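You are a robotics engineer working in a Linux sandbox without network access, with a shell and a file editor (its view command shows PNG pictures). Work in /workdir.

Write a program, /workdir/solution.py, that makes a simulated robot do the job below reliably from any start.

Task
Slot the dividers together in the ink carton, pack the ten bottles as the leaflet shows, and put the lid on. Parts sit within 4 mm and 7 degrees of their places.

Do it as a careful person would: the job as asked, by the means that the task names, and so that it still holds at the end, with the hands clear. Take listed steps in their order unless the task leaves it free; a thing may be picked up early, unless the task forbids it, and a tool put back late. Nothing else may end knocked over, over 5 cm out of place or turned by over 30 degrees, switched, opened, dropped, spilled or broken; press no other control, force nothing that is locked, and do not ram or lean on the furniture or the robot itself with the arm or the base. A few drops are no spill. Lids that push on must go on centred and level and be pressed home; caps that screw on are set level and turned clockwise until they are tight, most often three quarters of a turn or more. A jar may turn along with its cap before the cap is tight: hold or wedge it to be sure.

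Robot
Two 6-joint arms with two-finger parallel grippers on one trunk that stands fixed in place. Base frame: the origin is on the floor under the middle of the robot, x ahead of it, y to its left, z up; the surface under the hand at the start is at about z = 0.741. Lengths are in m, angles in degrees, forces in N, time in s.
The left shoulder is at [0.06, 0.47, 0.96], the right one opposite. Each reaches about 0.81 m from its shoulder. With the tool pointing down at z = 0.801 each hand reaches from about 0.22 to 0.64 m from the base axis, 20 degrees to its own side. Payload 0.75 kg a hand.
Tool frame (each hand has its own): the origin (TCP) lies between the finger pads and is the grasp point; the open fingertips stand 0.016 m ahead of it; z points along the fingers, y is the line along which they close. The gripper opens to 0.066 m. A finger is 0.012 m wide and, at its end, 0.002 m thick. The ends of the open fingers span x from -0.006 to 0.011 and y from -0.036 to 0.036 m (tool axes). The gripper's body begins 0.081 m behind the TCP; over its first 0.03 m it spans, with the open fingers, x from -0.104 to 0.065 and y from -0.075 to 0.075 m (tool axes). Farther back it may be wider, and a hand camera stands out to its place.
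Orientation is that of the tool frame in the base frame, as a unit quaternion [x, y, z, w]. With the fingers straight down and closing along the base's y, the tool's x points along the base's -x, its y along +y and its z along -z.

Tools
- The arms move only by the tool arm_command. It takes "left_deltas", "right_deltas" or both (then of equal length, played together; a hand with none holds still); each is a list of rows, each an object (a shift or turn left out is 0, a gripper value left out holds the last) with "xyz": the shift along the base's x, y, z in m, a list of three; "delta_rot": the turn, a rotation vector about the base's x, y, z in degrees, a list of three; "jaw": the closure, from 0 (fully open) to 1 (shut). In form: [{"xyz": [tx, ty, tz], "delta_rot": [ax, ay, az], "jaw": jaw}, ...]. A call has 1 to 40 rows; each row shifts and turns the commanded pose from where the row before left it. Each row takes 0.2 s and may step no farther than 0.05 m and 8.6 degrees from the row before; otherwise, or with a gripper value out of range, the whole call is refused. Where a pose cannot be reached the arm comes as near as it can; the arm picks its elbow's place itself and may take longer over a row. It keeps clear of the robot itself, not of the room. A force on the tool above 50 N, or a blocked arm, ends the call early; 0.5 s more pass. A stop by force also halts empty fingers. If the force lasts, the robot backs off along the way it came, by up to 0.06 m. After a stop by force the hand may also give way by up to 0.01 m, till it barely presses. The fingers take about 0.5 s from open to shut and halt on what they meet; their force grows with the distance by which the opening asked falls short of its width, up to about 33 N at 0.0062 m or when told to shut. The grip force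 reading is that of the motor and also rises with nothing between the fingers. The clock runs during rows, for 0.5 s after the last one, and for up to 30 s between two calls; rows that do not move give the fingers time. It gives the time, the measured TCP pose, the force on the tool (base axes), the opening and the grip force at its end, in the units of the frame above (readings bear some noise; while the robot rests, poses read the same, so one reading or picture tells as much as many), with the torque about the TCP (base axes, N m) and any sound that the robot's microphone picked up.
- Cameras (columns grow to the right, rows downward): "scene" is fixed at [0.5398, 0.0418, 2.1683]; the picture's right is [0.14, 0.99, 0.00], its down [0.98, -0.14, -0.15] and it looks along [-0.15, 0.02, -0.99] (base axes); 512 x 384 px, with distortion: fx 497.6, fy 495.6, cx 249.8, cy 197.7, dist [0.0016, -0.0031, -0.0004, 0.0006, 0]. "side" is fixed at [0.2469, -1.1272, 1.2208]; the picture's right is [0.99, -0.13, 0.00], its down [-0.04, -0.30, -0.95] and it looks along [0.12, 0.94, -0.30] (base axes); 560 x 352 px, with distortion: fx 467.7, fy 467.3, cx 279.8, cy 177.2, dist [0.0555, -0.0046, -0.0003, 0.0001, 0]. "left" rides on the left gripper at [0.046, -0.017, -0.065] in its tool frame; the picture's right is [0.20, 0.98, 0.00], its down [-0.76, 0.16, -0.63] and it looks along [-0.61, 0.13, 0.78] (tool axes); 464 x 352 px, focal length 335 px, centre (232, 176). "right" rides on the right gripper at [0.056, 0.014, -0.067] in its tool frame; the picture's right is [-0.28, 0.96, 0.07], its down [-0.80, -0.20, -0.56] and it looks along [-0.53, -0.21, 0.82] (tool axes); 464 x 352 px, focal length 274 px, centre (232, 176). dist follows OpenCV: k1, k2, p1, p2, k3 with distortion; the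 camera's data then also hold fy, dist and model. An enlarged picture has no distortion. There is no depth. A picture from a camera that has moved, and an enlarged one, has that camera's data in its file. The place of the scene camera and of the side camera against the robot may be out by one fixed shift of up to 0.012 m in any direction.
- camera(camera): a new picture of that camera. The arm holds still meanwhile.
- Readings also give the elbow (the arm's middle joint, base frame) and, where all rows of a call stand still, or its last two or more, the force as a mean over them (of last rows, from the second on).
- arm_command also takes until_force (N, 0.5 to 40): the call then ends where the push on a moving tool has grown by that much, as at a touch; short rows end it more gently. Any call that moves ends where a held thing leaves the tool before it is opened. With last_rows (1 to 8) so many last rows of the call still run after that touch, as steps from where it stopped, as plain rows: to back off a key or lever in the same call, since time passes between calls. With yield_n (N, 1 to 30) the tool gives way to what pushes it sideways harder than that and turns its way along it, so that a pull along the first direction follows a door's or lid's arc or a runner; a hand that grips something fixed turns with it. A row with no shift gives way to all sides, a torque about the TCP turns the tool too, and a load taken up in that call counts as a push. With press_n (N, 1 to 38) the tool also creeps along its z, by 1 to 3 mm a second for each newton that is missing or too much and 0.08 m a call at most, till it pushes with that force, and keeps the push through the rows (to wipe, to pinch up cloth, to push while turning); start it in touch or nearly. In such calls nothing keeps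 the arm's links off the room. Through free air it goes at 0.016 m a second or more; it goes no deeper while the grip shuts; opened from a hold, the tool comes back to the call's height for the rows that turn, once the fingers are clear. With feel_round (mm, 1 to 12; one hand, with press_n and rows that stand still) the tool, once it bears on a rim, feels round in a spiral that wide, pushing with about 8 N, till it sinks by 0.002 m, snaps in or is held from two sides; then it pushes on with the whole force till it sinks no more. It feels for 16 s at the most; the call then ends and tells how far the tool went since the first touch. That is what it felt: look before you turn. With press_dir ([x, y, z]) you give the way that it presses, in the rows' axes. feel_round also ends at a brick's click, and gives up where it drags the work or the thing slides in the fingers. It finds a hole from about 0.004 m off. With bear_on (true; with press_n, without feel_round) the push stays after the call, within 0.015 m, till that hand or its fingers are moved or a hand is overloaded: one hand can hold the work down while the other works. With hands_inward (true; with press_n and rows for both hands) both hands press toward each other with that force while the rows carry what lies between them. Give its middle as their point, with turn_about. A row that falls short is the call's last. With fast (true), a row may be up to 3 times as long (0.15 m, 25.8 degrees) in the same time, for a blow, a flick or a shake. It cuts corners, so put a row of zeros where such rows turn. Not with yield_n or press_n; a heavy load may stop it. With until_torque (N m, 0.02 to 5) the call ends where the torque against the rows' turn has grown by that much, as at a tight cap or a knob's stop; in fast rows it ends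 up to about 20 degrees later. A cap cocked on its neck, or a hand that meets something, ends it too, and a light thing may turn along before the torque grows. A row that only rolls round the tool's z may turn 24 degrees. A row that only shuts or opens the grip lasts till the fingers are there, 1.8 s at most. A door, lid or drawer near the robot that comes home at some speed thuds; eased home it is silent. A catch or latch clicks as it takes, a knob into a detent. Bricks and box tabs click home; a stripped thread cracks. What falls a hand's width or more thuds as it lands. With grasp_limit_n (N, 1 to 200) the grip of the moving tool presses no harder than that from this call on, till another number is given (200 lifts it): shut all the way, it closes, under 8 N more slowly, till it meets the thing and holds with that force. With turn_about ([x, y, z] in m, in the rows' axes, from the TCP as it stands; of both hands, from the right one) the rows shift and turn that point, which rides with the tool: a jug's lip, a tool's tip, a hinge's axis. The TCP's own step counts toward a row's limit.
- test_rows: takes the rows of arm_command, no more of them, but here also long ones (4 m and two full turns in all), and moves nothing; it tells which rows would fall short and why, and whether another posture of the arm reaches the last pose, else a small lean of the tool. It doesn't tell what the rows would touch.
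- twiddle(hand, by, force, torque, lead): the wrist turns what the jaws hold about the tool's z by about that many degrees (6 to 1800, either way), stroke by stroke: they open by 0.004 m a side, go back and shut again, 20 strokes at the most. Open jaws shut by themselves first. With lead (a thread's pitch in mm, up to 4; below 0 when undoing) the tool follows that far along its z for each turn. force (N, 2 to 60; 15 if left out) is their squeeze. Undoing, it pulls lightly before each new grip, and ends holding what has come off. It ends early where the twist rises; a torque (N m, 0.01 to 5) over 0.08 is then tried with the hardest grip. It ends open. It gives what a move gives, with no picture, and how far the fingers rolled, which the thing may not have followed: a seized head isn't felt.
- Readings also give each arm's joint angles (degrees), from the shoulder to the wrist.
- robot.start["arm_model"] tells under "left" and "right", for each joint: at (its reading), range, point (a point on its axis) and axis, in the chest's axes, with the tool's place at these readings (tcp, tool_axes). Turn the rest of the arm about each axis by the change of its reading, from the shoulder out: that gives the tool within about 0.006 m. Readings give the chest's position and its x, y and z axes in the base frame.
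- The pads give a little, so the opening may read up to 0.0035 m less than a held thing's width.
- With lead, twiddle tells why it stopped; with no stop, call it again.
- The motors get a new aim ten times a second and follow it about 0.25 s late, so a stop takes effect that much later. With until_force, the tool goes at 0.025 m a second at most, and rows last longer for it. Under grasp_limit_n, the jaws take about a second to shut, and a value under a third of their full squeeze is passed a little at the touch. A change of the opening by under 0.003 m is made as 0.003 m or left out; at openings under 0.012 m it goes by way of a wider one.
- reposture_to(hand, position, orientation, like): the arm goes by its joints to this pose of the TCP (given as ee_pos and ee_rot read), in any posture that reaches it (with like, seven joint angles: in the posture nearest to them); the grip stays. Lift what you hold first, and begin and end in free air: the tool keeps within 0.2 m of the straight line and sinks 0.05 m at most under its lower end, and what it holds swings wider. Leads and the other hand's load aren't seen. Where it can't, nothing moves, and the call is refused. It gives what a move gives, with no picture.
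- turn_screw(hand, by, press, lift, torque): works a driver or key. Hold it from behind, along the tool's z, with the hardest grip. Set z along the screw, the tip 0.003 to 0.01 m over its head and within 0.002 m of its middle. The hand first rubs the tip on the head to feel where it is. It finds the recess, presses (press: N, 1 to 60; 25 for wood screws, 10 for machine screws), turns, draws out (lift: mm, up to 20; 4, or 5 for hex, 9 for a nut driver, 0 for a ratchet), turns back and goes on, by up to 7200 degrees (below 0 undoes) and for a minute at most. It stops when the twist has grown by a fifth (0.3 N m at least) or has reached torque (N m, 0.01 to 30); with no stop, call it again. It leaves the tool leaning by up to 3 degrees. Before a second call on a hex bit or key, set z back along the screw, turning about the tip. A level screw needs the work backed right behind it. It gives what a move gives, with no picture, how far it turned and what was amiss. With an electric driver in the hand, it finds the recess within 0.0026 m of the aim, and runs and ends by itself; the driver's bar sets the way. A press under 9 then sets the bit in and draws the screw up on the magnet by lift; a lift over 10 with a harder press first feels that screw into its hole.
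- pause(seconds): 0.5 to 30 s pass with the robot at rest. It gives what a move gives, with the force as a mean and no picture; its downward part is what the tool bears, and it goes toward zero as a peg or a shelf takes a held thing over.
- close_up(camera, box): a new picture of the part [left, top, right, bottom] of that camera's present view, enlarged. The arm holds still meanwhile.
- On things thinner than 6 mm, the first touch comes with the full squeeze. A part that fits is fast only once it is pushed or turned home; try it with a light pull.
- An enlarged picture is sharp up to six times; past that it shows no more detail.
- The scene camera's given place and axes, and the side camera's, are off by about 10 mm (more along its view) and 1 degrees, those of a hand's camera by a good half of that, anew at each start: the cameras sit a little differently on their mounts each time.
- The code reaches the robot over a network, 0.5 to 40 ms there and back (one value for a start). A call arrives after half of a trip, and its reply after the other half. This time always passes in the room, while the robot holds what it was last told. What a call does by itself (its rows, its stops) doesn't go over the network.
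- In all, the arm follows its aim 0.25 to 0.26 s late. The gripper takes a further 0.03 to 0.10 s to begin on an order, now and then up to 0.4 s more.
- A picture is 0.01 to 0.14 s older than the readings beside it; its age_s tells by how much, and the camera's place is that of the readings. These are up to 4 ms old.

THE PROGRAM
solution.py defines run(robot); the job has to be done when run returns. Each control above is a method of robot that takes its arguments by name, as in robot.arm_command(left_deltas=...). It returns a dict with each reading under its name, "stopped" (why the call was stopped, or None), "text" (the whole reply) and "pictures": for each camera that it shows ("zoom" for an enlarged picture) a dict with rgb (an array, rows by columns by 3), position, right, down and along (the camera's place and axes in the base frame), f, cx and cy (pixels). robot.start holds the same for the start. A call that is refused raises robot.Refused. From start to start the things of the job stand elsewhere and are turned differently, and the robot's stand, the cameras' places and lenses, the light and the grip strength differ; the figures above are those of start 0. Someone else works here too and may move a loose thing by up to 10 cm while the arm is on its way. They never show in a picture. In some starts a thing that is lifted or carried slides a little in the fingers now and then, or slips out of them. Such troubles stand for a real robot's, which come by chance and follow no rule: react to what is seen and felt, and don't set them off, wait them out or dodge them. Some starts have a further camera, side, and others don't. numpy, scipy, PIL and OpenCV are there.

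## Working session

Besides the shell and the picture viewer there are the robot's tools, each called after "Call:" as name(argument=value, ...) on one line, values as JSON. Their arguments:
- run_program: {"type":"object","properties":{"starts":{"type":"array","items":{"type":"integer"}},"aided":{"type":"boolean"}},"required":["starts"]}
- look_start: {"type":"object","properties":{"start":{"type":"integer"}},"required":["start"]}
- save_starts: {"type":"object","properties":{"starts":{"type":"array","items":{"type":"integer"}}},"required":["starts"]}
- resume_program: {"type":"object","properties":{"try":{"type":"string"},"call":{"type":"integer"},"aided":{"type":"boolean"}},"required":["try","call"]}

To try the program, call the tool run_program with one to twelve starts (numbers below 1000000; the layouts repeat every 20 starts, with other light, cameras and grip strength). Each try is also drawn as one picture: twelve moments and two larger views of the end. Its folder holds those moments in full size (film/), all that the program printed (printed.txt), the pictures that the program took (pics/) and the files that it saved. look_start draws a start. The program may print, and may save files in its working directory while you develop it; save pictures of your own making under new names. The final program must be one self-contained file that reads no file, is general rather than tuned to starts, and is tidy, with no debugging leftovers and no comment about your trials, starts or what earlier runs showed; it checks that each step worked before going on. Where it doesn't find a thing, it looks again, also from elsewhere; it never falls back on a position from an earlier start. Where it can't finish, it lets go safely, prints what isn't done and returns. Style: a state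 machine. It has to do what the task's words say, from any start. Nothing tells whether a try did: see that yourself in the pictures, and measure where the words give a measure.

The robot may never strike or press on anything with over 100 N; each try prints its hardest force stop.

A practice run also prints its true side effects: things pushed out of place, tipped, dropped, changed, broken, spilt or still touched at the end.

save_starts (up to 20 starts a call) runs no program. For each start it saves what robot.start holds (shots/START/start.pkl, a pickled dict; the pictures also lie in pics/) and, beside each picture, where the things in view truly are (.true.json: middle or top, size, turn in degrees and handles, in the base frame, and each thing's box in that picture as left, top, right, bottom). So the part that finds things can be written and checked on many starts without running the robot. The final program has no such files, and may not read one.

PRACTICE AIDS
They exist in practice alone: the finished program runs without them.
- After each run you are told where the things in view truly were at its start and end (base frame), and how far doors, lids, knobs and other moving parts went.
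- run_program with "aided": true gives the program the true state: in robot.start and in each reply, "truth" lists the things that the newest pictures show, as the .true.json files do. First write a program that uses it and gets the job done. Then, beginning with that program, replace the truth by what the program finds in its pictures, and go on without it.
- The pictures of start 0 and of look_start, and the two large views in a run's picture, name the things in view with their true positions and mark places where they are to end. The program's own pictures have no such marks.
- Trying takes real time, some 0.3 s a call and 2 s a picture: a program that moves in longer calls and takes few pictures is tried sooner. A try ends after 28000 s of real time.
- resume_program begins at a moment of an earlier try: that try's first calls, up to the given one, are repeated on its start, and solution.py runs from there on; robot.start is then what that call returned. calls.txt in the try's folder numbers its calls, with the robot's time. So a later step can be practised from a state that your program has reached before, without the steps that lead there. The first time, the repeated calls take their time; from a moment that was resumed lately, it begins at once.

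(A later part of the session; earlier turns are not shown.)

```bash
cd /workdir && cat src/30_vision.py src/40_world.py
```

```text
# -------------------------------------------------------------------------------------- vision

RANDOM = np.random.default_rng(0)
HALF_HIDDEN_MATCH, GOOD_MATCH, SURE_MATCH = 0.36, 0.45, 0.56
GOOD_RESEMBLANCE = 0.3

Guess = namedtuple("Guess", "resemblance pose scale")
Match = namedtuple("Match", "pose scale info pull quality count")


class Picture:
    """An undistorted picture, the camera's frame, and which pixels the robot leaves clear."""

    def __init__(self, shot, frame):
        self.frame, self.f = frame, shot["f"]
        self.centre = np.array([shot["cx"], shot["cy"]]) - 0.5
        self.rgb = cv2.GaussianBlur(np.asarray(shot["rgb"], np.float32), (0, 0), 0.6)
        self.clear = np.pad(np.ones(np.subtract(self.rgb.shape[:2], 6), np.uint8), 3)
        self.colours = None

    def project(self, points):
        """Pixels of points that are given in the camera's frame."""
        return self.centre + self.f * points[..., :2] / np.maximum(points[..., 2:], 1e-4)

    def lookup(self, layer, pixels):
        column, row = np.moveaxis(np.rint(pixels).astype(int), -1, 0)
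        return layer[row.clip(0, layer.shape[0] - 1), column.clip(0, layer.shape[1] - 1)]

    def cover(self, points, margin):
        """Marks the convex hull of these points of the base frame as hidden."""
        points = carry(inv(self.frame.pose), points)
        points = (points[points[:, 2] > 2 * MM, None] + margin * radials(6)).reshape(-1, 3)
        if len(points):
            cv2.fillConvexPoly(self.clear, cv2.convexHull(self.project(points).astype(np.int32)), 0)

    def classify(self, table_height):
        """Rates each pixel for each colour of the job, taking the table's own colour as the reference."""
        smooth = np.log(cv2.GaussianBlur(self.rgb, (0, 0), 0.8) + 6)
        spots = np.column_stack(grid(np.arange(0.3, 0.6, 0.01), np.arange(-0.55, 0.6, 0.01), table_height))
        pixels = self.project(carry(inv(self.frame.pose), spots))
        samples = self.lookup(smooth, pixels)[self.lookup(self.clear, pixels) > 0]
        if len(samples) < 50:
            samples = smooth[self.clear > 0][::20]
        greenness = samples[:, 1] - samples[:, 0]
        red, green, blue = np.moveaxis(smooth - np.median(samples[greenness >= np.median(greenness)], axis=0), 2, 0)
        redness, blueness = smooth[..., 0] - smooth[..., 1], smooth[..., 2] - smooth[..., 1]
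        warmth = redness - blueness
        grey = ramp(np.abs(warmth), 0.42, 0.28)
        rating = {
            "red": ramp(redness + 0.5 * np.minimum(blueness, 0), 0.3, 0.5),
            "blue": ramp(blueness, 0.2, 0.35) * ramp(warmth, -0.25, -0.45),
            "black": grey * ramp(red - green, 0.05, 0.13) * ramp(green, 0.3, 0.05),
            "white": grey * ramp(red - green, 0.04, 0.1) * ramp(np.minimum(red, blue + 0.1), 0.1, 0.25),
            "table": (ramp(red - green, 0.13, 0.06) * ramp(np.abs(blue - green), 0.2, 0.1)
                      * ramp(green, -1.2, -0.8))}
        rating["brown"] = (ramp(red - green, 0.15, 0.3) * ramp(warmth, 0.1, 0.25) * (1 - rating["red"])
                           * (1 - rating["white"] * ramp(green, 0.2, 0.4)))
        self.colours = {name: np.where(self.clear, layer, 0.3).astype(np.float32)
                        for name, layer in rating.items()}

    def resemblance(self, shape, poses):
        """How well the colours speak for the shape at each of these poses; 1 at best."""
        poses, total = inv(self.frame.pose) @ poses, 0
        for colour, weight, pairs in shape.probes:
            seen = [self.lookup(self.colours[colour], self.project(carry(poses, points)))
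                    for points in pairs]
            total = total + weight * np.minimum(*seen).mean(axis=-1)
        return total

    def edges_across(self, pixels, normals, signs, reach):
        """The clearest edges within reach along each normal: their offsets and strengths (n, k)."""
        steps = np.arange(-reach - 1, reach + 1.5, 0.5)
        strip = 0
        for aside in (-1.2, 0, 1.2):
            spots = (pixels + aside * normals[:, ::-1] * [1, -1])[:, None] + steps[:, None] * normals[:, None]
            strip = strip + cv2.remap(self.rgb, spots.astype(np.float32), None, cv2.INTER_CUBIC) / 3
        slope = strip[:, 2:] - strip[:, :-2]
        size = norm(slope, axis=2)
        before, here, after = size[:, :-2], size[:, 1:-1], size[:, 2:]
        contrast = here / (strip[:, 2:-2].mean(axis=2) + 40)
        strength = contrast ** 2 / (contrast ** 2 + 0.04 ** 2) * (here > before) * (here >= after)
        strength *= np.where(slope[:, 1:-1] @ [1, -0.4, 0] * signs[:, None] < 0, 0.3, 1)
        strength *= self.lookup(self.clear, spots[:, 2:-2])
        strength *= np.sqrt(here / (cv2.dilate(here, np.ones((1, 13), np.uint8)) + 1e-6))
        offsets = steps[2:-2] + 0.25 * (before - after) / np.minimum(before - 2 * here + after, -1e-6)
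        best = np.argsort(-strength, axis=1)[:, :3 + reach // 5]
        return np.take_along_axis(offsets, best, 1).clip(-99, 99), np.take_along_axis(strength, best, 1)


class Outline:
    """The edge points of a shape that a picture should show, and how they move with the shape."""

    def __init__(self, picture, shape, pose, scale, others):
        camera = picture.frame.pose
        seen = inv(camera) @ pose
        points, tangent, face, other_face, lit, radius = np.split(shape.edges, [3, 6, 9, 12, 13], axis=1)
        to_eye = inv(seen)[:3, 3] / scale - points
        across = np.cross(tangent, to_eye)
        nearness = radius / np.maximum(norm(across, axis=1, keepdims=True), 1e-6)
        points = points + radius * (np.sqrt(np.maximum(1 - nearness ** 2, 0)) * unit(across)
                                    + nearness * np.cross(unit(across), tangent))
        facing = np.maximum(np.sum(face * to_eye, axis=1), np.sum(other_face * to_eye, axis=1))
        spots = carry(seen, scale * points)
        keep = np.flatnonzero((facing > 0) & (np.abs(nearness[:, 0]) < 0.8) & (spots[:, 2] > 0.02)
                              & (norm(across, axis=1) > 0.2 * norm(to_eye, axis=1))
                              & (picture.lookup(picture.clear, picture.project(spots)) > 0))
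        keep = keep[~hidden_by([], shape.drums, inv(seen)[:3, 3] / scale, points[keep], -0.3 * MM)]
        for other_shape, other_pose in others:
            if len(keep):
                back = inv(other_pose)
                keep = keep[~hidden_by(other_shape.boxes, other_shape.drums, (back @ camera)[:3, 3],
                                       carry(back @ pose, scale * points[keep]), 1.2 * MM)]
        points, spots, turned = points[keep], spots[keep], seen[:3, :3]
        self.pixels = picture.project(spots)
        self.per_metre = picture.f / spots[:, 2]
        plane = np.cross(spots, tangent[keep] @ turned.T)
        plane /= np.maximum(norm(plane[:, :2], axis=1, keepdims=True), 1e-12)
        self.normals = plane[:, :2]
        gradient = self.per_metre[:, None] * plane @ turned
        self.jacobian = np.column_stack([gradient, np.cross(scale * points, gradient),
                                         np.sum(points * gradient, axis=1)])
        self.signs = (-np.sign(np.sum(gradient * other_face[keep], axis=1)) * lit[keep, 0]
                      * (np.sum(face * to_eye, axis=1)[keep] > 0))


def closest_edges(offsets, strengths, expected, width):
    """For each outline point, the offset of the edge that suits it best, and how well it does."""
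    suits = strengths * np.exp(-0.5 * ((offsets - expected[:, None]) / width[:, None]) ** 2)
    rows, best = np.arange(len(suits)), suits.argmax(axis=1)
    return offsets[rows, best], suits[rows, best]


def anneal(score, count, first=600, later=150, rounds=9):
    """Maximises score(guesses, width) over vectors of standard normal unknowns, coarse to fine."""
    guesses = np.vstack([np.zeros(count), 1.2 * RANDOM.standard_normal((first, count))])
    for width in 0.5 * 0.65 ** np.arange(rounds):
        elite = guesses[np.argsort(-score(guesses, width))[:12]]
        parents = elite[RANDOM.integers(12, size=(3, later))]
        guesses = np.vstack([elite, parents[0] + 0.5 * (parents[1] - parents[2])
                             + 0.6 * width * RANDOM.standard_normal((later, count))])
    return elite[0]


def match_outline(picture, shape, pose, scale, cov, others):
    """Fits a shape to a picture's edges; cov is the doubt about its pose (as own step) and scale.

    Returns a Match, or None if too little of the shape is in view.
    """
    root, guess = root_of(cov), np.zeros(7)
    for first in (True, False, False):
        step = root @ guess
        outline = Outline(picture, shape, pose @ to_pose(step), scale + step[6], others)
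        count = len(outline.pixels)
        if count < 25:
            return None
        moves = outline.jacobian @ root
        doubt = norm(moves, axis=1)
        noise = np.hypot(0.35, 0.15 * MM * outline.per_metre)
        reach = int(np.clip(3 * np.percentile(doubt, 90), 4, 50)) if first else 5
        offsets, strengths = picture.edges_across(outline.pixels, outline.normals, outline.signs, reach)
        offsets += (moves @ guess)[:, None]
        if first:
            few = slice(None, None, 1 + count // 160)

            def score(guesses, width):
                miss = offsets[few] - (guesses @ moves[few].T)[..., None]
                suits = strengths[few] / (1 + (miss / np.hypot(2 * noise, 0.5 * width * doubt)[few, None]) ** 2)
                return suits.max(axis=2).mean(axis=1) - 0.004 * np.sum(guesses ** 2, axis=1)

            guess = anneal(score, 7, *((600, 150) if reach > 5 else (60, 30, 4)))
        for width in (4, 3, 2, 2):
            found, suits = closest_edges(offsets, strengths, moves @ guess, width * noise)
            weights = suits / noise ** 2 / (2 + count / 30)
            guess = np.linalg.solve(moves.T * weights @ moves + np.eye(7), moves.T @ (weights * found))
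    weighted = outline.jacobian.T * weights
    step = root @ guess
    return Match(pose @ to_pose(step), scale + step[6], weighted @ outline.jacobian,
                 weighted @ (found - moves @ guess), suits.mean(), count)


def likely_poses(picture, shape, table, scale, yaws, count, scale_doubt=0.0):
    """The most promising distinct Guesses at where on the table a shape stands, best first."""
    pitch = 0.006 if len(yaws) == 1 else 0.015
    places = table @ shift(*grid(np.arange(0.12, 0.92, pitch), np.arange(-0.8, 0.85, pitch)))
    colour, _, pairs = shape.probes[0]
    tops = picture.project(carry(inv(picture.frame.pose) @ places, pairs[1, ::3]))
    places = places[np.mean(picture.lookup(picture.colours[colour], tops) > 0.5, axis=1) > 0.1]
    if not len(places):
        return []
    scores = np.array([picture.resemblance(shape, places @ turn("z", yaw) @ stretch(scale)) for yaw in yaws])
    poses, scores = places @ turn("z", yaws[scores.argmax(axis=0)]), scores.max(axis=0)
    sigma, found = np.array([pitch, pitch, 6 * DEG * (len(yaws) > 1), scale_doubt]), []
    while len(found) < count and scores.max() > 0.1:
        seed = poses[scores.argmax()]

        def guess(unknowns):
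            x, y, yaw, growth = (unknowns * sigma).T
            pose = seed @ shift(x, y) @ turn("z", yaw)
            return Guess(picture.resemblance(shape, pose @ stretch(scale + growth)), pose, scale + growth)

        found.append(guess(anneal(lambda unknowns, _: guess(unknowns).resemblance, 4, 300, 100, 7)))
        scores[norm(poses[:, :2, 3] - seed[:2, 3], axis=1) < 4.5 * pitch] = 0
    return sorted(found, key=lambda entry: -entry.resemblance)


def stitch(whole, tiles):
    """One large shot out of enlarged tiles, each brought to the brightness of the whole view."""
    zoom = tiles[0]["f"] / whole["f"]
    rough = cv2.resize(np.asarray(whole["rgb"], np.float32), None, fx=zoom, fy=zoom)
    large = {"rgb": rough.copy(), "f": tiles[0]["f"], "cx": zoom * whole["cx"], "cy": zoom * whole["cy"]}
    for tile in tiles:
        k = large["f"] / tile["f"]
        warp = np.array([[k, 0, large["cx"] - 0.5 - k * (tile["cx"] - 0.5)],
                         [0, k, large["cy"] - 0.5 - k * (tile["cy"] - 0.5)]])
        rgb = np.asarray(tile["rgb"], np.float32)
        inner = np.pad(np.ones(np.subtract(rgb.shape[:2], 4), np.uint8), 2)
        inside = cv2.warpAffine(inner, warp, rough.shape[1::-1], flags=cv2.INTER_NEAREST) > 0
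        pixels = cv2.warpAffine(rgb, warp, rough.shape[1::-1], flags=cv2.INTER_CUBIC)[inside].clip(min=0)
        large["rgb"][inside] = pixels * rough[inside].mean(axis=0) / pixels.mean(axis=0)
    return large


# ----------------------------------------------------------------------------------- the world

KNOWN = spread(0.01, 0.01, 0.01, 0.01, 0.01, 0.01)
SPOTTED = spread(5, 5, 0.1, 0.02, 0.02, 2.5)
ANYWHERE = spread(200, 200, 0.1, 0.02, 0.02, 30)
IN_RACK = spread(10, 0.5, 0.3, 0.5, 0.2, 0.4)


class Thing:
    """A thing of the job. Its frame rides with the table, the rack, the carton or a hand."""

    def __init__(self, world, name, shape, frame=None):
        self.world, self.name, self.shape = world, name, shape
        self.frame = frame or Frame(world.belief, world.table, np.eye(4), KNOWN)
        self.own_scale = 1.0 if shape in (LEAFLET, OPEN_FINGERS) else None
        self.found = False
        self.seat = None

    @property
    def pose(self):
        return self.frame.pose

    @property
    def scale(self):
        return self.own_scale or self.world.scale


class World:
    """Finds the things in pictures and keeps their estimate up to date."""

    def __init__(self):
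        self.belief = Belief()
        self.size_span = self.belief.add([0.03])
        self.table = Frame(self.belief, None, shift(z=0.741), spread(0, 0, 8, 0, 0, 0))
        self.table_edge = None
        self.leaflet, self.carton = Thing(self, "leaflet", LEAFLET), Thing(self, "carton", CARTON)
        self.lid, self.rack = Thing(self, "lid", LID), Thing(self, "rack", RACK)
        self.long_divider = Thing(self, "long divider", LONG_DIVIDER)
        self.short_dividers = [Thing(self, "short divider", SHORT_DIVIDER) for _ in SLOTS]
        self.dividers = [self.long_divider] + self.short_dividers
        self.bottles = [Thing(self, "bottle", None) for _ in range(10)]
        self.things = [self.carton, self.lid, self.rack] + self.dividers + self.bottles + [self.leaflet]

    @property
    def scale(self):
        return 0.985 + self.belief.mean[self.size_span][0]

    def sized(self, x=0.0, y=0.0, z=0.0):
        """A shift that is given in the shapes' millimetres."""
        return shift(*(np.multiply(value, MM * self.scale) for value in (x, y, z)))

    def solids(self, *apart_from):
        return [(thing.shape, thing.pose @ stretch(thing.scale))
                for thing in self.things if thing.found and thing not in apart_from]

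    def distance(self, points, solids, far=0.1):
        """How far points are from the nearest of the solids, up to a limit."""
        nearest = np.full(points.shape[:-1], far)
        for shape, pose in solids:
            near = np.hypot(points[..., 0] - pose[0, 3], points[..., 1] - pose[1, 3]) < shape.extent + far
            if near.any():
                nearest[near] = np.minimum(nearest[near], distance_to(shape, carry(inv(pose), points[near])))
        return nearest

    def riders(self, frame):
        return [thing for thing in self.things if thing.found and thing.frame.parent is frame]

    # Following things that have been found.

    def relation(self, picture, thing):
        """The Jacobian of a thing's own step against the camera, and of its scale."""
        pose, twists = thing.frame.linearise()
        jacobian = np.zeros((7, len(self.belief.mean)))
        jacobian[:6] = own_steps(pose, twists - picture.frame.linearise()[1])
        jacobian[6, self.size_span] = thing.own_scale is None
        return jacobian

    def match(self, picture, thing):
        jacobian = self.relation(picture, thing)
        return match_outline(picture, thing.shape, thing.pose, thing.scale,
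                             jacobian @ self.belief.cov @ jacobian.T, self.solids(thing))

    def absorb(self, picture, thing, match):
        seen = inv(picture.frame.pose) @ match.pose

        def model():
            miss = to_step(inv(picture.frame.pose @ seen) @ thing.pose)
            return np.r_[miss, thing.scale - match.scale], self.relation(picture, thing)

        self.belief.absorb(model, match.info, match.pull)

    def measure(self, picture, thing, *doubts, pivot=np.zeros(3)):
        """True if the thing is about where it is thought to be, False if not, None if out of sight.

        The doubts, smallest first, are how far it may have moved since it was last seen. A larger
        one is taken only where it explains the picture clearly better.
        """
        cov, best, bar = self.belief.cov, None, GOOD_MATCH
        for doubt in doubts or [KNOWN]:
            self.belief.cov = cov.copy()
            thing.frame.loosen(doubt, pivot)
            match = self.match(picture, thing)
            if match and match.quality >= bar:
                best, bar = (match, self.belief.cov), match.quality + 0.08
            bar = max(bar, SURE_MATCH)
            if match is None or bar > 0.88:
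                break
        self.belief.cov = best[1] if best else cov
        if best:
            self.absorb(picture, thing, best[0])
        return True if best else None if match is None else False

    def align(self, picture):
        """Brings a camera that may be several degrees off into line, by the things' colours."""
        picture.classify(self.table.pose[2, 3])
        camera, twists = picture.frame.linearise()
        jacobian = own_steps(camera, twists)
        root, solids = root_of(jacobian @ self.belief.cov @ jacobian.T), self.solids()

        def score(guesses, _):
            undo = camera @ inv(to_pose(guesses @ root.T)) @ inv(camera)
            return sum(picture.resemblance(shape, undo @ pose) * (1 if len(shape.drums) else 3)
                       for shape, pose in solids) - 0.02 * np.sum(guesses ** 2, axis=1)

        best = camera @ to_pose(root @ anneal(score, 6, 2500, 200, 12))

        def model():
            pose, twists = picture.frame.linearise()
            return to_step(inv(best) @ pose), own_steps(pose, twists)

        moves = [own_steps(shift(x, y, 0.3), np.eye(6))[:2] for x, y, _ in 0.08 * radials(3)]
        self.belief.absorb(model, sum(move.T @ move for move in moves) / (6 * MM) ** 2, np.zeros(6))

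    # Finding things.

    def is_plausible(self, guess):
        return guess.resemblance >= GOOD_RESEMBLANCE and self.inside_table(guess.pose[:2, 3]) > -0.08

    def is_taken(self, pose, *apart_from):
        """Whether something that has been found already stands at this place."""
        return any(distance_to(shape, (inv(other) @ raised(pose, 2 * MM))[:3, 3]) < 8 * MM
                   for shape, other in self.solids(*apart_from))

    def try_out(self, picture, thing, pose, parent, sigma):
        """The Match of a thing that is supposed to be near this pose, if its edges bear that out."""
        thing.frame.put(parent, inv(parent.pose) @ pose, sigma)
        match = self.match(picture, thing)
        return match if match and match.quality >= (HALF_HIDDEN_MATCH if thing is self.rack else SURE_MATCH) else None

    def lose(self, thing):
        """Forgets a thing, so that it is looked for anew. What is packed stays with the carton."""
        thing.found, thing.seat = False, None
        if thing is self.rack:
            for divider in self.riders(thing.frame):
                self.lose(divider)

    def stand(self, picture, thing, match):
        """Enters a thing that has been found on the table."""
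        thing.frame.put(self.table, shift(*match.pose[:2, 3]) @ turn("z", yaw_of(match.pose)), ANYWHERE)
        self.absorb(picture, thing, match)
        thing.found = True

    def search(self, picture):
        """Looks through a picture for all things that have not been found."""
        picture.classify(self.table.pose[2, 3])
        if self.table_edge is None:
            self.trace_table(picture)
        if not self.leaflet.found:
            self.search_leaflet(picture)
        for thing in (self.lid, self.carton, self.rack):
            if not thing.found:
                self.search_block(picture, thing)
        self.search_bottles(picture)
        missing = [divider for divider in self.dividers if not divider.found]
        if self.rack.found and missing:
            for divider in missing:
                self.search_rack(picture, divider)
            if len(missing) > 1 and not self.riders(self.rack.frame):
                self.lose(self.rack)

    def search_leaflet(self, picture):
        guesses = [guess for scale in (0.88, 0.96, 1.04) for guess in
                   likely_poses(picture, LEAFLET, self.table.pose, scale, np.arange(-35, 36, 7) * DEG, 2, 0.05)]
        best = max(guesses, key=lambda guess: guess.resemblance, default=None)
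        if best and best.resemblance > 0.55:
            self.leaflet.own_scale, info = float(best.scale), np.diag([1e5, 1e5, 0, 0, 0, 1e4, 0])
            self.stand(picture, self.leaflet, Match(best.pose, best.scale, info, np.zeros(7), best.resemblance, 0))

    def search_block(self, picture, thing):
        yaws, riders, tried = yaw_of(thing.pose) + np.arange(-85, 90, 10) * DEG, self.riders(thing.frame), []
        for guess in likely_poses(picture, thing.shape, self.table.pose, self.scale, yaws, 12):
            if self.is_plausible(guess) and not self.is_taken(guess.pose, *riders):
                for thing.shape in (FULL_RACK, RACK) if thing is self.rack else (thing.shape,):
                    match = self.try_out(picture, thing, guess.pose, self.table, SPOTTED)
                    if match:
                        tried.append((guess.resemblance + 2 * match.quality, match))
        if tried:
            self.stand(picture, thing, max(tried, key=lambda entry: entry[0])[1])
        else:
            thing.frame.put(self.table, shift(-1) @ turn("z", yaws.mean()), KNOWN)

    def search_bottles(self, picture):
        missing, tried = [bottle for bottle in self.bottles if not bottle.found], []
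        for ink in INKS if missing else ():
            missing[0].shape = BOTTLES[ink]
            for guess in likely_poses(picture, BOTTLES[ink], self.table.pose, self.scale, np.zeros(1), 14):
                if self.is_plausible(guess) and not self.is_taken(guess.pose):
                    match = self.try_out(picture, missing[0], guess.pose, self.table, SPOTTED)
                    if match:
                        tried.append((guess.resemblance + 2 * match.quality, ink, picture.frame.pose, match))
        for _, ink, camera, match in sorted(tried, key=lambda entry: -entry[0]):
            match = match._replace(pose=picture.frame.pose @ inv(camera) @ match.pose)
            if missing and not self.is_taken(match.pose):
                bottle = missing.pop()
                bottle.name, bottle.shape = f"{ink} bottle", BOTTLES[ink]
                self.stand(picture, bottle, match)

    def search_rack(self, picture, divider):
        slots = self.rack.pose @ self.sized(0, RACK_SLOTS, RACK_FLOOR)
        tried = [(self.try_out(picture, divider, slot, self.rack.frame, IN_RACK), slot) for slot in slots
                 if all(abs((inv(slot) @ other.pose)[1, 3]) > 0.01 for other in self.riders(self.rack.frame))]
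        tried = [entry for entry in tried if entry[0]]
        if tried:
            match, slot = max(tried, key=lambda entry: entry[0].quality)
            divider.frame.put(self.rack.frame, inv(self.rack.pose) @ slot, IN_RACK)
            self.absorb(picture, divider, match)
            divider.found = True

    def trace_table(self, picture):
        """Notes how far the table's top reaches."""
        x, y = np.meshgrid(np.arange(0.1, 0.8, 0.004), np.arange(-0.7, 0.7, 0.004))
        spots = carry(inv(picture.frame.pose) @ self.table.pose, np.stack([x, y, 0 * x], axis=-1))
        bare = (picture.lookup(picture.colours["table"], picture.project(spots)) > 0.6).astype(np.uint8)
        labels = cv2.connectedComponents(cv2.morphologyEx(bare, cv2.MORPH_OPEN, np.ones((7, 7))))[1]
        largest = labels == 1 + np.bincount(labels.ravel(), minlength=2)[1:].argmax()
        if largest.any():
            self.table_edge = cv2.convexHull(np.column_stack([x[largest], y[largest]]).astype(np.float32))[:, 0]

    def inside_table(self, points):
        """How far inside the table's edge the points lie."""
        inward = unit(np.roll(self.table_edge, -1, axis=0) - self.table_edge)[:, ::-1] * [-1, 1]
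        return np.min(points[..., :2] @ inward.T - np.sum(inward * self.table_edge, axis=1), axis=-1)

    def read_leaflet(self, picture):
        """The inks of the leaflet's three bottle steps in their order, or None if not legible."""
        def sample(*patch):
            points = carry(inv(picture.frame.pose) @ self.leaflet.pose,
                           on_leaflet(*patch, 20) * MM * self.leaflet.scale)
            pixels = picture.project(points)
            return np.log(picture.lookup(picture.rgb, pixels) + 6), picture.lookup(picture.clear, pixels) > 0

        paper, clear = sample(-210, 210, 10, 280)
        if not self.leaflet.found or clear.sum() < 40:
            return None
        paper, shown = np.percentile(paper[clear], 70, axis=0), []
        for patch in ((122, 157, 232, 264), (-172, -148, 136, 170), (-51, -12, 129, 166)):
            tone, clear = sample(*patch)
            red, green, blue = (tone - paper).T
            inks = (red - green > 0.5, blue - red > 0.4, (green < -0.9) & (np.abs(red - blue) < 0.25))
            shown.append(np.mean(np.array(inks) & clear, axis=1))
        ranked = sorted((-np.array(shown)[range(3), order].sum(), order)
                        for order in itertools.permutations(range(3)))
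        return [INKS[k] for k in ranked[0][1]] if ranked[1][0] - ranked[0][0] > 0.15 else None
```

```bash
cd /workdir && cat src/50_arm.py src/60_plan.py
```

```text
# ------------------------------------------------------------------------------------- the arms

JOINT_SIGNS = {"left": np.array([-1, 1, 1, -1, 1, -1]), "right": np.ones(6)}
LOWEST_JOINTS = np.array([-110, -70, 36, -125, 20, -165]) * DEG
HIGHEST_JOINTS = np.array([110, 68, 160, 125, 112, 165]) * DEG
FULL_GAP, APPROACH = 0.066, 0.07
PLATFORM_FRONT, PLATFORM_TOP, COLUMN_RADIUS = 0.179, 0.83, 0.112
TOOL_PLAY = spread(0.2, 0.2, 0.2, 0.05, 0.05, 0.05)


class Setback(Exception):
    """A step did not go as planned."""


def camera_pose(shot):
    pose = np.eye(4)
    pose[:3] = np.column_stack([shot["right"], shot["down"], shot["along"], shot["position"]])
    return to_pose(to_step(pose))


def gap_between(balls, others):
    distances = norm(balls[0][..., None, :] - others[0], axis=-1)
    return np.min(distances - balls[1][:, None] - others[1], axis=(-2, -1))


class Arm:
    """One arm with its hand and camera. Poses that go in or out are true ones, not readings."""

    def __init__(self, robot, world, side):
        self.robot, self.world, self.side, self.partner = robot, world, side, None
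        belief = world.belief
        self.joints = ToolFrame(belief, Frame(belief, None, SHOULDERS[side], spread(10, 4, 1.5, 0.4, 0.4, 0)))
        self.tool = Frame(belief, self.joints, np.eye(4), TOOL_PLAY)
        self.take_readings(robot.start)
        self.command = SHOULDERS[side] @ joint_frames(self.joints.reading)[-1]
        self.camera = Frame(belief, self.tool, inv(self.command) @ camera_pose(robot.start["pictures"][side]),
                            spread(5, 5, 8, 0.7, 0.7, 0.7))
        self.command[:3, :3] = POINTING_DOWN[:3, :3]
        self.wish = joints_for(inv(SHOULDERS[side]) @ self.command)
        self.heading, self.sag = np.zeros(6), np.array([0, -0.8, 0, 0, 0, 0]) * DEG
        self.slack = np.array([0.09, 0.9, 0.33, 0.13, 0.22, 0.13]) * DEG

    @property
    def pose(self):
        return self.tool.pose

    @property
    def intent(self):
        """Where the tool would come to rest if nothing were in its way."""
        return self.joints.frames_at(self.wish)[-1]

    def take_readings(self, reply):
        angles = np.delete(reply[f"{self.side}_joint angles"], 2) * DEG * JOINT_SIGNS[self.side]
        tool = joint_frames(angles)[-1]
        tool[:3, 3] = reply[f"{self.side}_ee_pos"] - SHOULDERS[self.side][:3, 3]
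        self.joints.reading, self.gap = joints_for(tool), reply[f"{self.side}_finger_gap"]
        self.world.belief.reset(self.tool.span, TOOL_PLAY)

    # What the arm can do.

    def strain(self, poses):
        """A cost that grows toward the joints' limits, and is infinite beyond them."""
        q = self.joints.reading_for(poses)
        room = np.minimum(q - LOWEST_JOINTS, HIGHEST_JOINTS - q)
        return np.where(np.all(room > 0, axis=-1), np.sum(ramp(room, 20 * DEG, 0) ** 2, axis=-1), np.inf)

    def bearing(self, poses):
        """The direction of places as seen from the shoulder."""
        way = poses[..., :2, 3] - SHOULDERS[self.side][:2, 3]
        return np.arctan2(way[..., 1], way[..., 0])

    def body(self, gap):
        """The hand as balls in the tool frame: their centres and radii."""
        fingers = finger_points(gap).reshape(-1, 3)
        balls = [(x, y, -93, 15) for x in (-12, 12) for y in range(-64, 65, 16)]
        balls += [(-10, 0, -125, 35), (0, 0, -160, 35), (0, 0, -200, 40),
                  (-60, 0, -125, 22), (-85, 0, -118, 29), (-100, 0, -110, 28)]
        balls = np.vstack([np.multiply(balls, MM), np.r_[(self.camera.nominal @ shift(z=-0.012))[:3, 3], 0.02]])
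        return np.vstack([fingers, balls[:, :3]]), np.r_[np.zeros(len(fingers)), balls[:, 3]]

    def balls(self, reading):
        """The hand and the forearm at these joint readings, as balls in the base frame."""
        frames, (centres, radii) = self.joints.frames_at(reading), self.body(0)
        forearm = np.linspace(frames[2][:3, 3], frames[3][:3, 3], 8)
        return np.vstack([carry(frames[-1], centres[radii > 0]), forearm]), np.r_[radii[radii > 0], np.full(8, 0.04)]

    def clearance(self, poses, gap, solids):
        """The least distance from the hand, at each of these poses, to the table, the solids and the robot.

        The robot guards its own body by the commanded pose, not by the true one.
        """
        centres, radii = self.body(gap)
        points = carry(poses, centres)
        aims = self.joints.reading_for(poses) + self.sag + self.slack * (np.arange(6) == 1)
        x, y, z = np.moveaxis(carry(SHOULDERS[self.side] @ joint_frames(aims)[-1], centres), -1, 0)
        distances = [points[..., 2] - self.world.table.pose[2, 3], self.world.distance(points, solids),
                     np.maximum(x - PLATFORM_FRONT, z - PLATFORM_TOP),
                     np.hypot(x - SHOULDERS[self.side][0, 3], y - SHOULDERS[self.side][1, 3]) - COLUMN_RADIUS]
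        return np.min(np.min(distances, axis=0) - radii, axis=-1)

    def elbow_room(self, poses, solids):
        """The open hand's clearance, also from the other arm as that stands now."""
        centres, radii = self.body(FULL_GAP)
        apart = gap_between((carry(poses, centres), radii), self.partner.balls(self.partner.joints.reading))
        return np.minimum(self.clearance(poses, FULL_GAP, solids), apart)

    def hulls(self):
        """Convex parts of the arm, for what they hide from a camera."""
        frames, cube = self.joints.frames_at(self.joints.reading), np.column_stack(grid(*[(-1, 1)] * 3))
        parts = [np.vstack([carry(a, 0.04 * cube), carry(b, 0.04 * cube)])
                 for a, b in itertools.pairwise([frames[1], frames[2], frames[3], self.pose @ shift(z=-0.13)])]
        for middle, half in (((0, 0, -93), (30, 77, 14)), ((-75, 0, -115), (43, 24, 28))):
            parts.append(carry(self.pose, (middle + cube * half) * MM))
        return parts + [carry(self.camera.pose @ shift(z=-0.012), 0.014 * cube)]

    def fingers(self):
        return [carry(self.pose, finger) for finger in finger_points(self.gap)]

    # Moving.

    def drive(self, wishes, gap=None, rest=0, **options):
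        """Sends rows for the joint readings that are wished, allowing for each joint's sag and friction."""
        rows = []
        for wish in wishes:
            self.heading = np.where(np.abs(wish - self.wish) > 0.03 * DEG, np.sign(wish - self.wish), self.heading)
            command = SHOULDERS[self.side] @ joint_frames(wish + self.sag + self.heading * self.slack)[-1]
            step = step_between(self.command, command)
            parts = 1 + int(max(norm(step[:3]) / 0.049, norm(step[3:]) / (8.5 * DEG)))
            rows += [{"xyz": (step[:3] / parts).tolist(), "delta_rot": (step[3:] / parts / DEG).tolist()}] * parts
            self.wish, self.command = wish, command
        rows += [{}] * rest
        if gap is not None:
            rows[0] = dict(rows[0], jaw=float(np.clip(1 - gap / FULL_GAP, 0, 1)))
        for first in range(0, len(rows), 40):
            reply = self.robot.arm_command(**{f"{self.side}_deltas": rows[first:first + 40]}, **options)
            self.take_readings(reply)
            trouble = reply["stopped"] or next((key for key in reply if "out of reach" in key), None)
            if trouble:
                self.wish, self.heading = self.joints.reading, np.zeros(6)
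                self.command = SHOULDERS[self.side] @ joint_frames(self.wish)[-1]
                raise Setback(f"the {self.side} arm stopped: {trouble}")

    def learn(self, start, wishes):
        """Corrects sag and friction by how far a free move missed.

        The shoulder's friction is so large that each of its directions is learnt by itself.
        """
        miss, heading = self.wish - self.joints.reading, self.heading[1]
        one_way = np.all(np.diff(wishes[:, 1], prepend=start[1]) * heading > -0.03 * DEG)
        followed = one_way and (self.joints.reading - start)[1] * heading > 0.3 * DEG
        miss[1] *= 0.5 * (followed or miss[1] * heading > 0)
        self.sag, self.wish = self.sag + miss, self.joints.reading
        self.slack[1] += miss[1] * heading

    def readings_along(self, start, end, pace):
        step = step_between(start, end)
        count = 1 + int(max(norm(step[:3]) / pace, norm(step[3:]) / (6 * DEG)))
        parts = np.outer(np.arange(1, count + 1) / count, step)
        poses = to_pose(parts) @ start
        poses[:, :3, 3] = start[:3, 3] + parts[:, :3]
        return self.joints.reading_for(poses)

    def follow(self, readings, touching=False, **options):
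        """Leads the joints through these readings. Free moves teach how far they trail their aim."""
        if np.isnan(readings).any():
            raise Setback(f"a pose is out of the {self.side} arm's reach")
        start = self.joints.reading
        self.drive(readings, **options)
        if not touching:
            if norm(step_between(self.pose, self.intent)[:3]) > 0.03:
                raise Setback(f"the {self.side} arm is held back")
            self.learn(start, np.array(readings))

    def go(self, goal, pace=0.025, **options):
        """Goes in a straight line; pace is the length of a row."""
        self.follow(self.readings_along(self.intent, goal, pace), **options)

    def settle(self, goal, tip=np.zeros(3), tolerance=0.6 * MM, tries=5):
        """Nudges a point of the tool frame to where it is at the goal, at the height that it has.

        The shoulder, which has by far the most friction, stays as it is.
        """
        allowed = np.r_[tolerance, tolerance, spread(0, 0, 1.2, 0.8, 0.8, 0.4)[2:]]
        reluctance = np.diag((np.array([1.5, 0.01, 1, 1.5, 1.5, 2]) * DEG) ** -2.0)
        for _ in range(tries):
            miss = step_between(self.pose @ shift(*tip), goal @ shift(*tip)) * [1, 1, 0, 1, 1, 1]
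            if norm(miss[:2]) > 0.02:
                raise Setback(f"the {self.side} arm is held back")
            if np.all(np.abs(miss) < allowed * [1, 1, 1, 1.5, 1.5, 1]):
                return
            twists = joint_twists(self.joints.frames_at(self.joints.reading))
            jacobian = own_steps(shift(*carry(self.pose, tip)[0]), twists) / allowed[:, None]
            nudge = np.linalg.solve(jacobian.T @ jacobian + reluctance, jacobian.T @ (miss / allowed))
            self.follow([self.wish + 0.8 * nudge])

    def reach(self, goal, gap):
        """Goes the last part of the way to a grasp, along the fingers."""
        self.go(goal @ shift(z=-0.045), gap=gap)
        self.go(goal @ shift(z=-0.027), pace=0.01)
        self.settle(goal @ shift(z=-0.027), tolerance=2 * MM)
        self.go(goal @ shift(z=-0.005), pace=0.01)
        self.go(goal, pace=0.005)
        self.settle(goal, tolerance=1 * MM, tries=3)

    def withdraw(self):
        self.wish = self.joints.reading
        self.go(self.pose @ shift(z=-0.03), pace=0.01)
        self.go(self.pose @ shift(z=0.03 - APPROACH), gap=FULL_GAP, rest=1)

    def travel(self, goal, room=0.015, **options):
        """Goes to a pose in free air, over whatever stands between."""
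        start, held = self.intent, self.world.riders(self.tool)
        solids, routes = self.world.solids(*held), []
        for rise, inward in itertools.product((0, 0.02, 0.04, 0.07, 0.11), (0, 25 * DEG)):
            level = max(start[2, 3], goal[2, 3]) + rise
            ends = [raised(end, min(level - end[2, 3], 2 * rise)) for end in (start, goal)]
            up, down = self.readings_along(start, ends[0], 0.03), self.readings_along(ends[1], goal, 0.03)
            swing = self.joints.reading_for(ends[1]) - up[-1]
            if np.isnan(np.vstack([up, swing, down])).any():
                continue
            count = 2 + int(np.max((np.abs(swing) + 2 * inward) / (np.array([4, 4, 6, 6, 6, 7]) * DEG)))
            share = np.arange(1, count + 1)[:, None] / count
            across = up[-1] + share * swing + np.sin(np.pi * share) * inward * np.array([0, -0.8, 1, 0, -0.2, 0])
            poses = self.joints.frames_at(across)[-1]
            clearance = self.elbow_room(poses, solids).min()
            for thing in held:
                skin = carry(poses @ thing.frame.local, self.world.scale * skin_of(thing.shape))
                clearance = min(clearance, self.world.distance(skin, solids).min())
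            routes.append((clearance, np.vstack([up, across, down]) if rise else across))
            if clearance >= room:
                break
        clearance, readings = max(routes, key=lambda route: route[0], default=(0, None))
        if clearance <= 2 * MM:
            raise Setback(f"the {self.side} arm has no free way")
        self.follow(readings, **options)

    def rise(self):
        """Goes straight up until the hand and its load are above the things."""
        height = self.world.table.pose[2, 3] + 0.17 - self.pose[2, 3]
        if height > 0:
            self.wish = self.joints.reading
            readings = self.readings_along(self.pose, raised(self.pose, height), 0.01)
            readings = readings[np.isfinite(readings).all(axis=1)]
            if len(readings):
                self.follow(readings, touching=True)

    def park(self):
        """Goes to the robot's side, clear of the other arm and of the scene camera's view."""
        side = np.sign(SHOULDERS[self.side][1, 3])
        goal = shift(0.22, 0.68 * side, 1.03) @ turn("z", 0.9 * side) @ POINTING_DOWN
        if norm(step_between(self.pose, goal)[:3]) > 0.06:
            self.travel(goal, room=0.04)

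    def set_gap(self, gap, force=200, rest=1):
        self.drive([self.wish], gap=gap, rest=rest, grasp_limit_n=force)

    def viewpoint(self, place, distance=0.2, tilt=0.0, swerve=0.0, roll=0.0):
        """A pose from which the camera sees a place past the fingers, as near to the wish as may be."""
        farther, tilts, share = grid((0, 0.04, 0.08, 0.14, 0.22), np.arange(-20, 61, 10) * DEG, (1, 0.6, 0.2))
        poses = (shift(*place[:3, 3]) @ turn("z", self.bearing(place)) @ turn("y", -tilts)
                 @ turn("x", swerve * share) @ POINTING_DOWN @ turn("z", roll * share)
                 @ shift(0.36 * (distance + farther) - 0.03, 0, -distance - farther))
        cost = (self.strain(poses) + 8 * farther + 2 * np.abs(tilts - tilt) + 2 * (1 - share)
                + np.where(self.clearance(poses, FULL_GAP, self.world.solids()) > 0.05, 0, np.inf))
        return poses[cost.argmin()] if np.isfinite(cost.min()) else None


class Cameras:
    """Takes pictures, with the robot's own parts marked in them."""

    def __init__(self, robot, world, arms):
        self.robot, self.world, self.arms = robot, world, arms
        self.scene = Frame(world.belief, None, camera_pose(robot.start["pictures"]["scene"]),
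                           spread(12, 12, 20, 1, 1, 1))

    def shot(self, camera, left=0.0, top=0.0, part=1.0):
        """An enlarged part of a camera's view, given in shares of its width and height."""
        height, width = self.robot.start["pictures"][camera]["rgb"].shape[:2]
        box = [round(left * width), round(top * height), round((left + part) * width), round((top + part) * height)]
        return self.robot.close_up(camera=camera, box=box)["pictures"]["zoom"]

    def develop(self, shot, frame):
        picture = Picture(shot, frame)
        for arm in self.arms:
            doubt = np.sqrt(np.diag(self.world.belief.cov)[arm.camera.span][:3].max())
            for hull in arm.fingers() + ([] if frame is arm.camera else arm.hulls()):
                picture.cover(hull, 1.2 * MM + 1.5 * doubt)
        return picture

    def from_hand(self, arm, with_fingers=False):
        shot = self.shot(arm.side)
        arm.joints.reading = joints_for(inv(SHOULDERS[arm.side]) @ camera_pose(shot) @ inv(arm.camera.nominal))
        if with_fingers:
            self.world.measure(Picture(shot, arm.camera), Thing(self.world, "fingers", OPEN_FINGERS, arm.tool))
        return self.develop(shot, arm.camera)

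    def overview(self):
        """The scene camera's whole view at nearly three times its plain sharpness."""
        corners = itertools.product((0, 0.328, 0.656), repeat=2)
        tiles = [self.shot("scene", left, top, 0.344) for left, top in corners]
        return self.develop(stitch(self.shot("scene"), tiles), self.scene)


# ------------------------------------------------------------------------------------ planning

CARRYING_HEIGHT = 0.106
HALF_TURNS = turn("z", np.array([0, np.pi]))
ANY_TURN = turn("z", np.arange(0, 360, 10) * DEG)

Handling = namedtuple("Handling", "grips costs symmetries width opening force")
Move = namedtuple("Move", "cost arm thing handling grip symmetry base place seat")


def pinch(places, tilts):
    """Tool poses with the middle of the pads at these places, leaning in the plane of the pads."""
    return places @ turn("y", -tilts) @ POINTING_DOWN @ shift(-2.7 * MM, 0, -8 * MM)


class Planner:
    """Chooses the arm, the grip and the place for each move."""

    def __init__(self, world, arms):
        self.world, self.arms = world, arms

    def handling(self, thing, packing):
        """The ways to hold a thing."""
        world, sized = self.world, self.world.sized
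        if thing in world.bottles:
            tilts = np.arange(-20, 36 if packing else 61, 5) * DEG
            return Handling(pinch(sized(z=BOTTLE_HEIGHT - 9.5), tilts), ((tilts - 10 * DEG) / (20 * DEG)) ** 2,
                            ANY_TURN, 2 * CAP_RADIUS * MM, 0.036, 200)
        if thing is world.carton:
            side, along, tilts = grid(np.arange(4), (0, -30, 30, -60, 60), np.arange(-50, 51, 10) * DEG)
            on_end = side % 2
            places = turn("z", side * np.pi / 2) @ sized(
                along / (1 + 1.4 * on_end), (np.where(on_end, *CARTON_SIZE[:2]) - WALL) / 2, CARTON_SIZE[2] - 13)
            return Handling(pinch(places, tilts), (tilts / (35 * DEG)) ** 2 + (along / 20) ** 2 + 1.5 * on_end,
                            HALF_TURNS, WALL * MM, 0.02, 15)
        tilts = np.arange(-40, 41, 10) * DEG
        costs = (tilts / (20 * DEG)) ** 2
        if thing is world.lid:
            return Handling(pinch(sized(z=HANDLE_HEIGHT), tilts), costs,
                            HALF_TURNS, 2 * HANDLE_RADIUS * MM, 0.03, 200)
        offset, opening = (0, 0.028) if thing is world.long_divider else (-20, 0.016)
        return Handling(pinch(sized(offset, 0, CARD_HEIGHT - 12), tilts), costs,
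                        HALF_TURNS, CARD_THICKNESS * MM, opening, 200)

    def awkwardness(self, arm, tools, gap, solids):
        """The cost of taking a thing up, or putting it down, at each of these tool poses."""
        roll = np.nan_to_num(arm.joints.reading_for(tools)[..., [3, 5]])
        cost = (arm.strain(tools) + arm.strain(tools @ shift(z=-APPROACH))
                + arm.strain(raised(tools, CARRYING_HEIGHT)) + np.sum((roll / [0.8, 2.2]) ** 2, axis=-1))
        possible = np.isfinite(cost)
        if possible.any():
            way = tools[possible][:, None] @ shift(z=-np.array([0, 0.02, APPROACH]))
            clearance = arm.clearance(way, gap, solids).min(axis=1)
            cost[possible] += np.where(clearance > 1.5 * MM, 4 * ramp(clearance, 9 * MM, 1.5 * MM) ** 2, np.inf)
        return cost

    def best_move(self, thing, base, places, extra=0.0):
        """The cheapest Move of a thing to one of the places on a base frame, or None."""
        packing = base is self.world.carton.frame
        handling, solids, best = self.handling(thing, packing), self.world.solids(thing), None
        for arm in self.arms:
            taking = self.awkwardness(arm, thing.pose @ handling.symmetries @ handling.grips[:, None],
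                                      handling.opening, solids) + handling.costs[:, None]
            for k in np.argsort(taking.min(axis=1)):
                if taking[k].min() + np.min(extra) >= (best.cost if best else np.inf):
                    break
                ends = places[:, None] @ handling.symmetries
                costs = (taking[k].min() + np.reshape(extra, (-1, 1))
                         + self.awkwardness(arm, base.pose @ ends @ handling.grips[k], handling.opening, solids))
                choice = np.unravel_index(costs.argmin(), costs.shape)
                if costs[choice] < (best.cost if best else np.inf):
                    best = Move(costs[choice], arm, thing, handling, handling.grips[k],
                                handling.symmetries[taking[k].argmin()], base, ends[choice],
                                places[choice[0]] if packing else None)
        return best

    def steadying(self, move):
        """The cost, and the grip on the long divider, for the other hand to keep it up during a move."""
        helper, divider = move.arm.partner, self.world.long_divider
        along, tilts, flips = grid((-85, -75, -45, 45, 75, 85), np.arange(-50, 51, 10) * DEG, (0, np.pi))
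        grips = pinch(self.world.sized(along, 0, CARD_HEIGHT - 6) @ turn("z", flips), tilts)
        tools = divider.pose @ grips
        costs = self.awkwardness(helper, tools, 0.028, self.world.solids(divider)) + (tilts / (50 * DEG)) ** 2
        end = move.base.pose @ move.place @ move.grip
        worker = [move.arm.balls(move.arm.joints.reading_for(pose)) for pose in
                  [end @ shift(z=-APPROACH), *raised(end, np.linspace(0, CARRYING_HEIGHT, 4))]]
        for k in np.flatnonzero(np.isfinite(costs)):
            apart = min(gap_between(helper.balls(helper.joints.reading_for(tools[k])), balls) for balls in worker)
            costs[k] += 6 * ramp(apart, 0.06, 0.015) ** 2 if apart > 0.015 else np.inf
        return costs.min(), grips[costs.argmin()]

    def rack_pull(self):
        """The shift that takes the rack far enough from the robot's body for a hand to get at all dividers."""
        rack = self.world.rack
        arm, away = self.nearest_arm(rack), rack.pose[:3, 1] * np.sign(rack.pose[0, 1])
        handling = self.handling(self.world.short_dividers[0], True)
        places = [divider.pose @ handling.symmetries for divider in self.world.riders(rack.frame)]
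        for length in (0, 0.02, 0.033):
            tools = [shift(*(length - 0.008) * away) @ place @ handling.grips[:, None] for place in places]
            if all(self.awkwardness(arm, choices, handling.opening, []).min() < 4 for choices in tools):
                break
        return length * away

    def effort(self, arm, places, tilts):
        """The cost of working above places with the best of these outward tilts."""
        above = shift(places[..., 0, 3], places[..., 1, 3], self.world.table.pose[2, 3] + 0.18)
        above = above @ turn("z", arm.bearing(places))
        return np.min([arm.strain(pinch(above, tilt * DEG)) + (tilt / 25) ** 2 for tilt in tilts], axis=0)

    def nearest_arm(self, thing):
        return min(self.arms, key=lambda arm: norm((thing.pose - SHOULDERS[arm.side])[:2, 3]))

    def crowding(self, shape, places, solids):
        """How near the solids come to a shape that is put at each of these places on the table."""
        distances = np.full(len(places), 0.2)
        for other, pose in solids:
            near = norm(places[:, :2, 3] - pose[:2, 3], axis=1) < shape.extent + other.extent + 0.06
            points = carry(inv(places[near] @ stretch(self.world.scale)) @ pose, skin_of(other)[::2])
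            points[..., 2] = 1 * MM
            distances[near] = np.minimum(distances[near], distance_to(shape, points).min(axis=1))
        return distances

    def work_place(self):
        """Where on the table the carton is best packed, and the bottles that are in the way there."""
        world = self.world
        x, y, yaw = grid(np.arange(0.25, 0.48, 0.02), np.arange(-0.16, 0.17, 0.02), np.arange(0, 180, 15) * DEG)
        places = np.vstack([[world.carton.frame.local], shift(x, y) @ turn("z", yaw)])
        slots = places[:, None] @ world.sized(SLOTS[:2])
        cells = places[:, None] @ world.sized(*grid((-2 * CELL_PITCH, 2 * CELL_PITCH), (-22, 22)))
        cost = (2 * self.effort(self.nearest_arm(world.rack), slots, [0]).max(axis=1)
                + self.effort(self.nearest_arm(world.lid), places, [0]))
        helper = self.nearest_arm(world.rack).partner
        cost += 12 * np.sin(yaw_of(places) - helper.bearing(places)) ** 4
        for arm in self.arms:
            share = np.mean([self.nearest_arm(bottle) is arm for bottle in world.bottles])
            cost += (0.3 + 2 * share) * self.effort(arm, cells, range(0, 31, 5)).clip(max=20).mean(axis=1)
        margin = world.inside_table(carry(places, border(*CARTON_SIZE[:2], 300) * MM * world.scale)).min(axis=1)
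        cost += np.where(margin > 8 * MM, 2 * ramp(margin, 0.035, 0.008) ** 2, np.inf)
        cost[0] -= 1.5
        places, cost = places[np.isfinite(cost)], cost[np.isfinite(cost)]
        if not len(places):
            raise Setback("there is no place on the table where both hands reach the carton")
        room = self.crowding(CARTON, places, world.solids(world.carton, *world.bottles))
        bottles = [bottle for bottle in world.bottles if bottle.found]
        in_the_way = np.array([self.crowding(CARTON, places, [(bottle.shape, bottle.pose)]) < 0.012
                               for bottle in bottles])
        cost += np.where(room > 0.012, ramp(room, 0.04, 0.012), 100) + 0.8 * in_the_way.sum(axis=0)
        return places[cost.argmin()], list(itertools.compress(bottles, in_the_way[:, cost.argmin()]))

    def move_aside(self, thing, reserved=None):
        """A Move of a thing to a free spot on the table from which it is easy to take."""
        world = self.world
        yaws = [0] if thing in world.bottles else np.arange(0, 180, 30) * DEG
        x, y, yaw = grid(np.arange(0.22, 0.66, 0.025), np.arange(-0.6, 0.62, 0.025), yaws)
        places = shift(x, y) @ turn("z", yaw)
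        solids = world.solids(thing) + ([] if reserved is None else [(CARTON, reserved)])
        room = self.crowding(thing.shape, places, solids)
        margin = world.inside_table(carry(places, skin_of(thing.shape))).min(axis=1)
        cost = (2 * np.min([self.effort(arm, places, range(0, 41, 5)) for arm in self.arms], axis=0)
                + np.where((room > 0.018) & (margin > 0.02), 2 * ramp(room, 0.06, 0.018), np.inf)
                + norm(places[:, :2, 3] - thing.pose[:2, 3], axis=1))
        cost[norm(places[:, :2, 3] - thing.pose[:2, 3], axis=1) < 0.03] = np.inf
        order = np.argsort(cost)[:np.isfinite(cost).sum()]
        for first in range(0, min(len(order), 300), 25):
            some = order[first:first + 25]
            move = self.best_move(thing, world.table, places[some], cost[some])
            if move:
                return move
        return None
```

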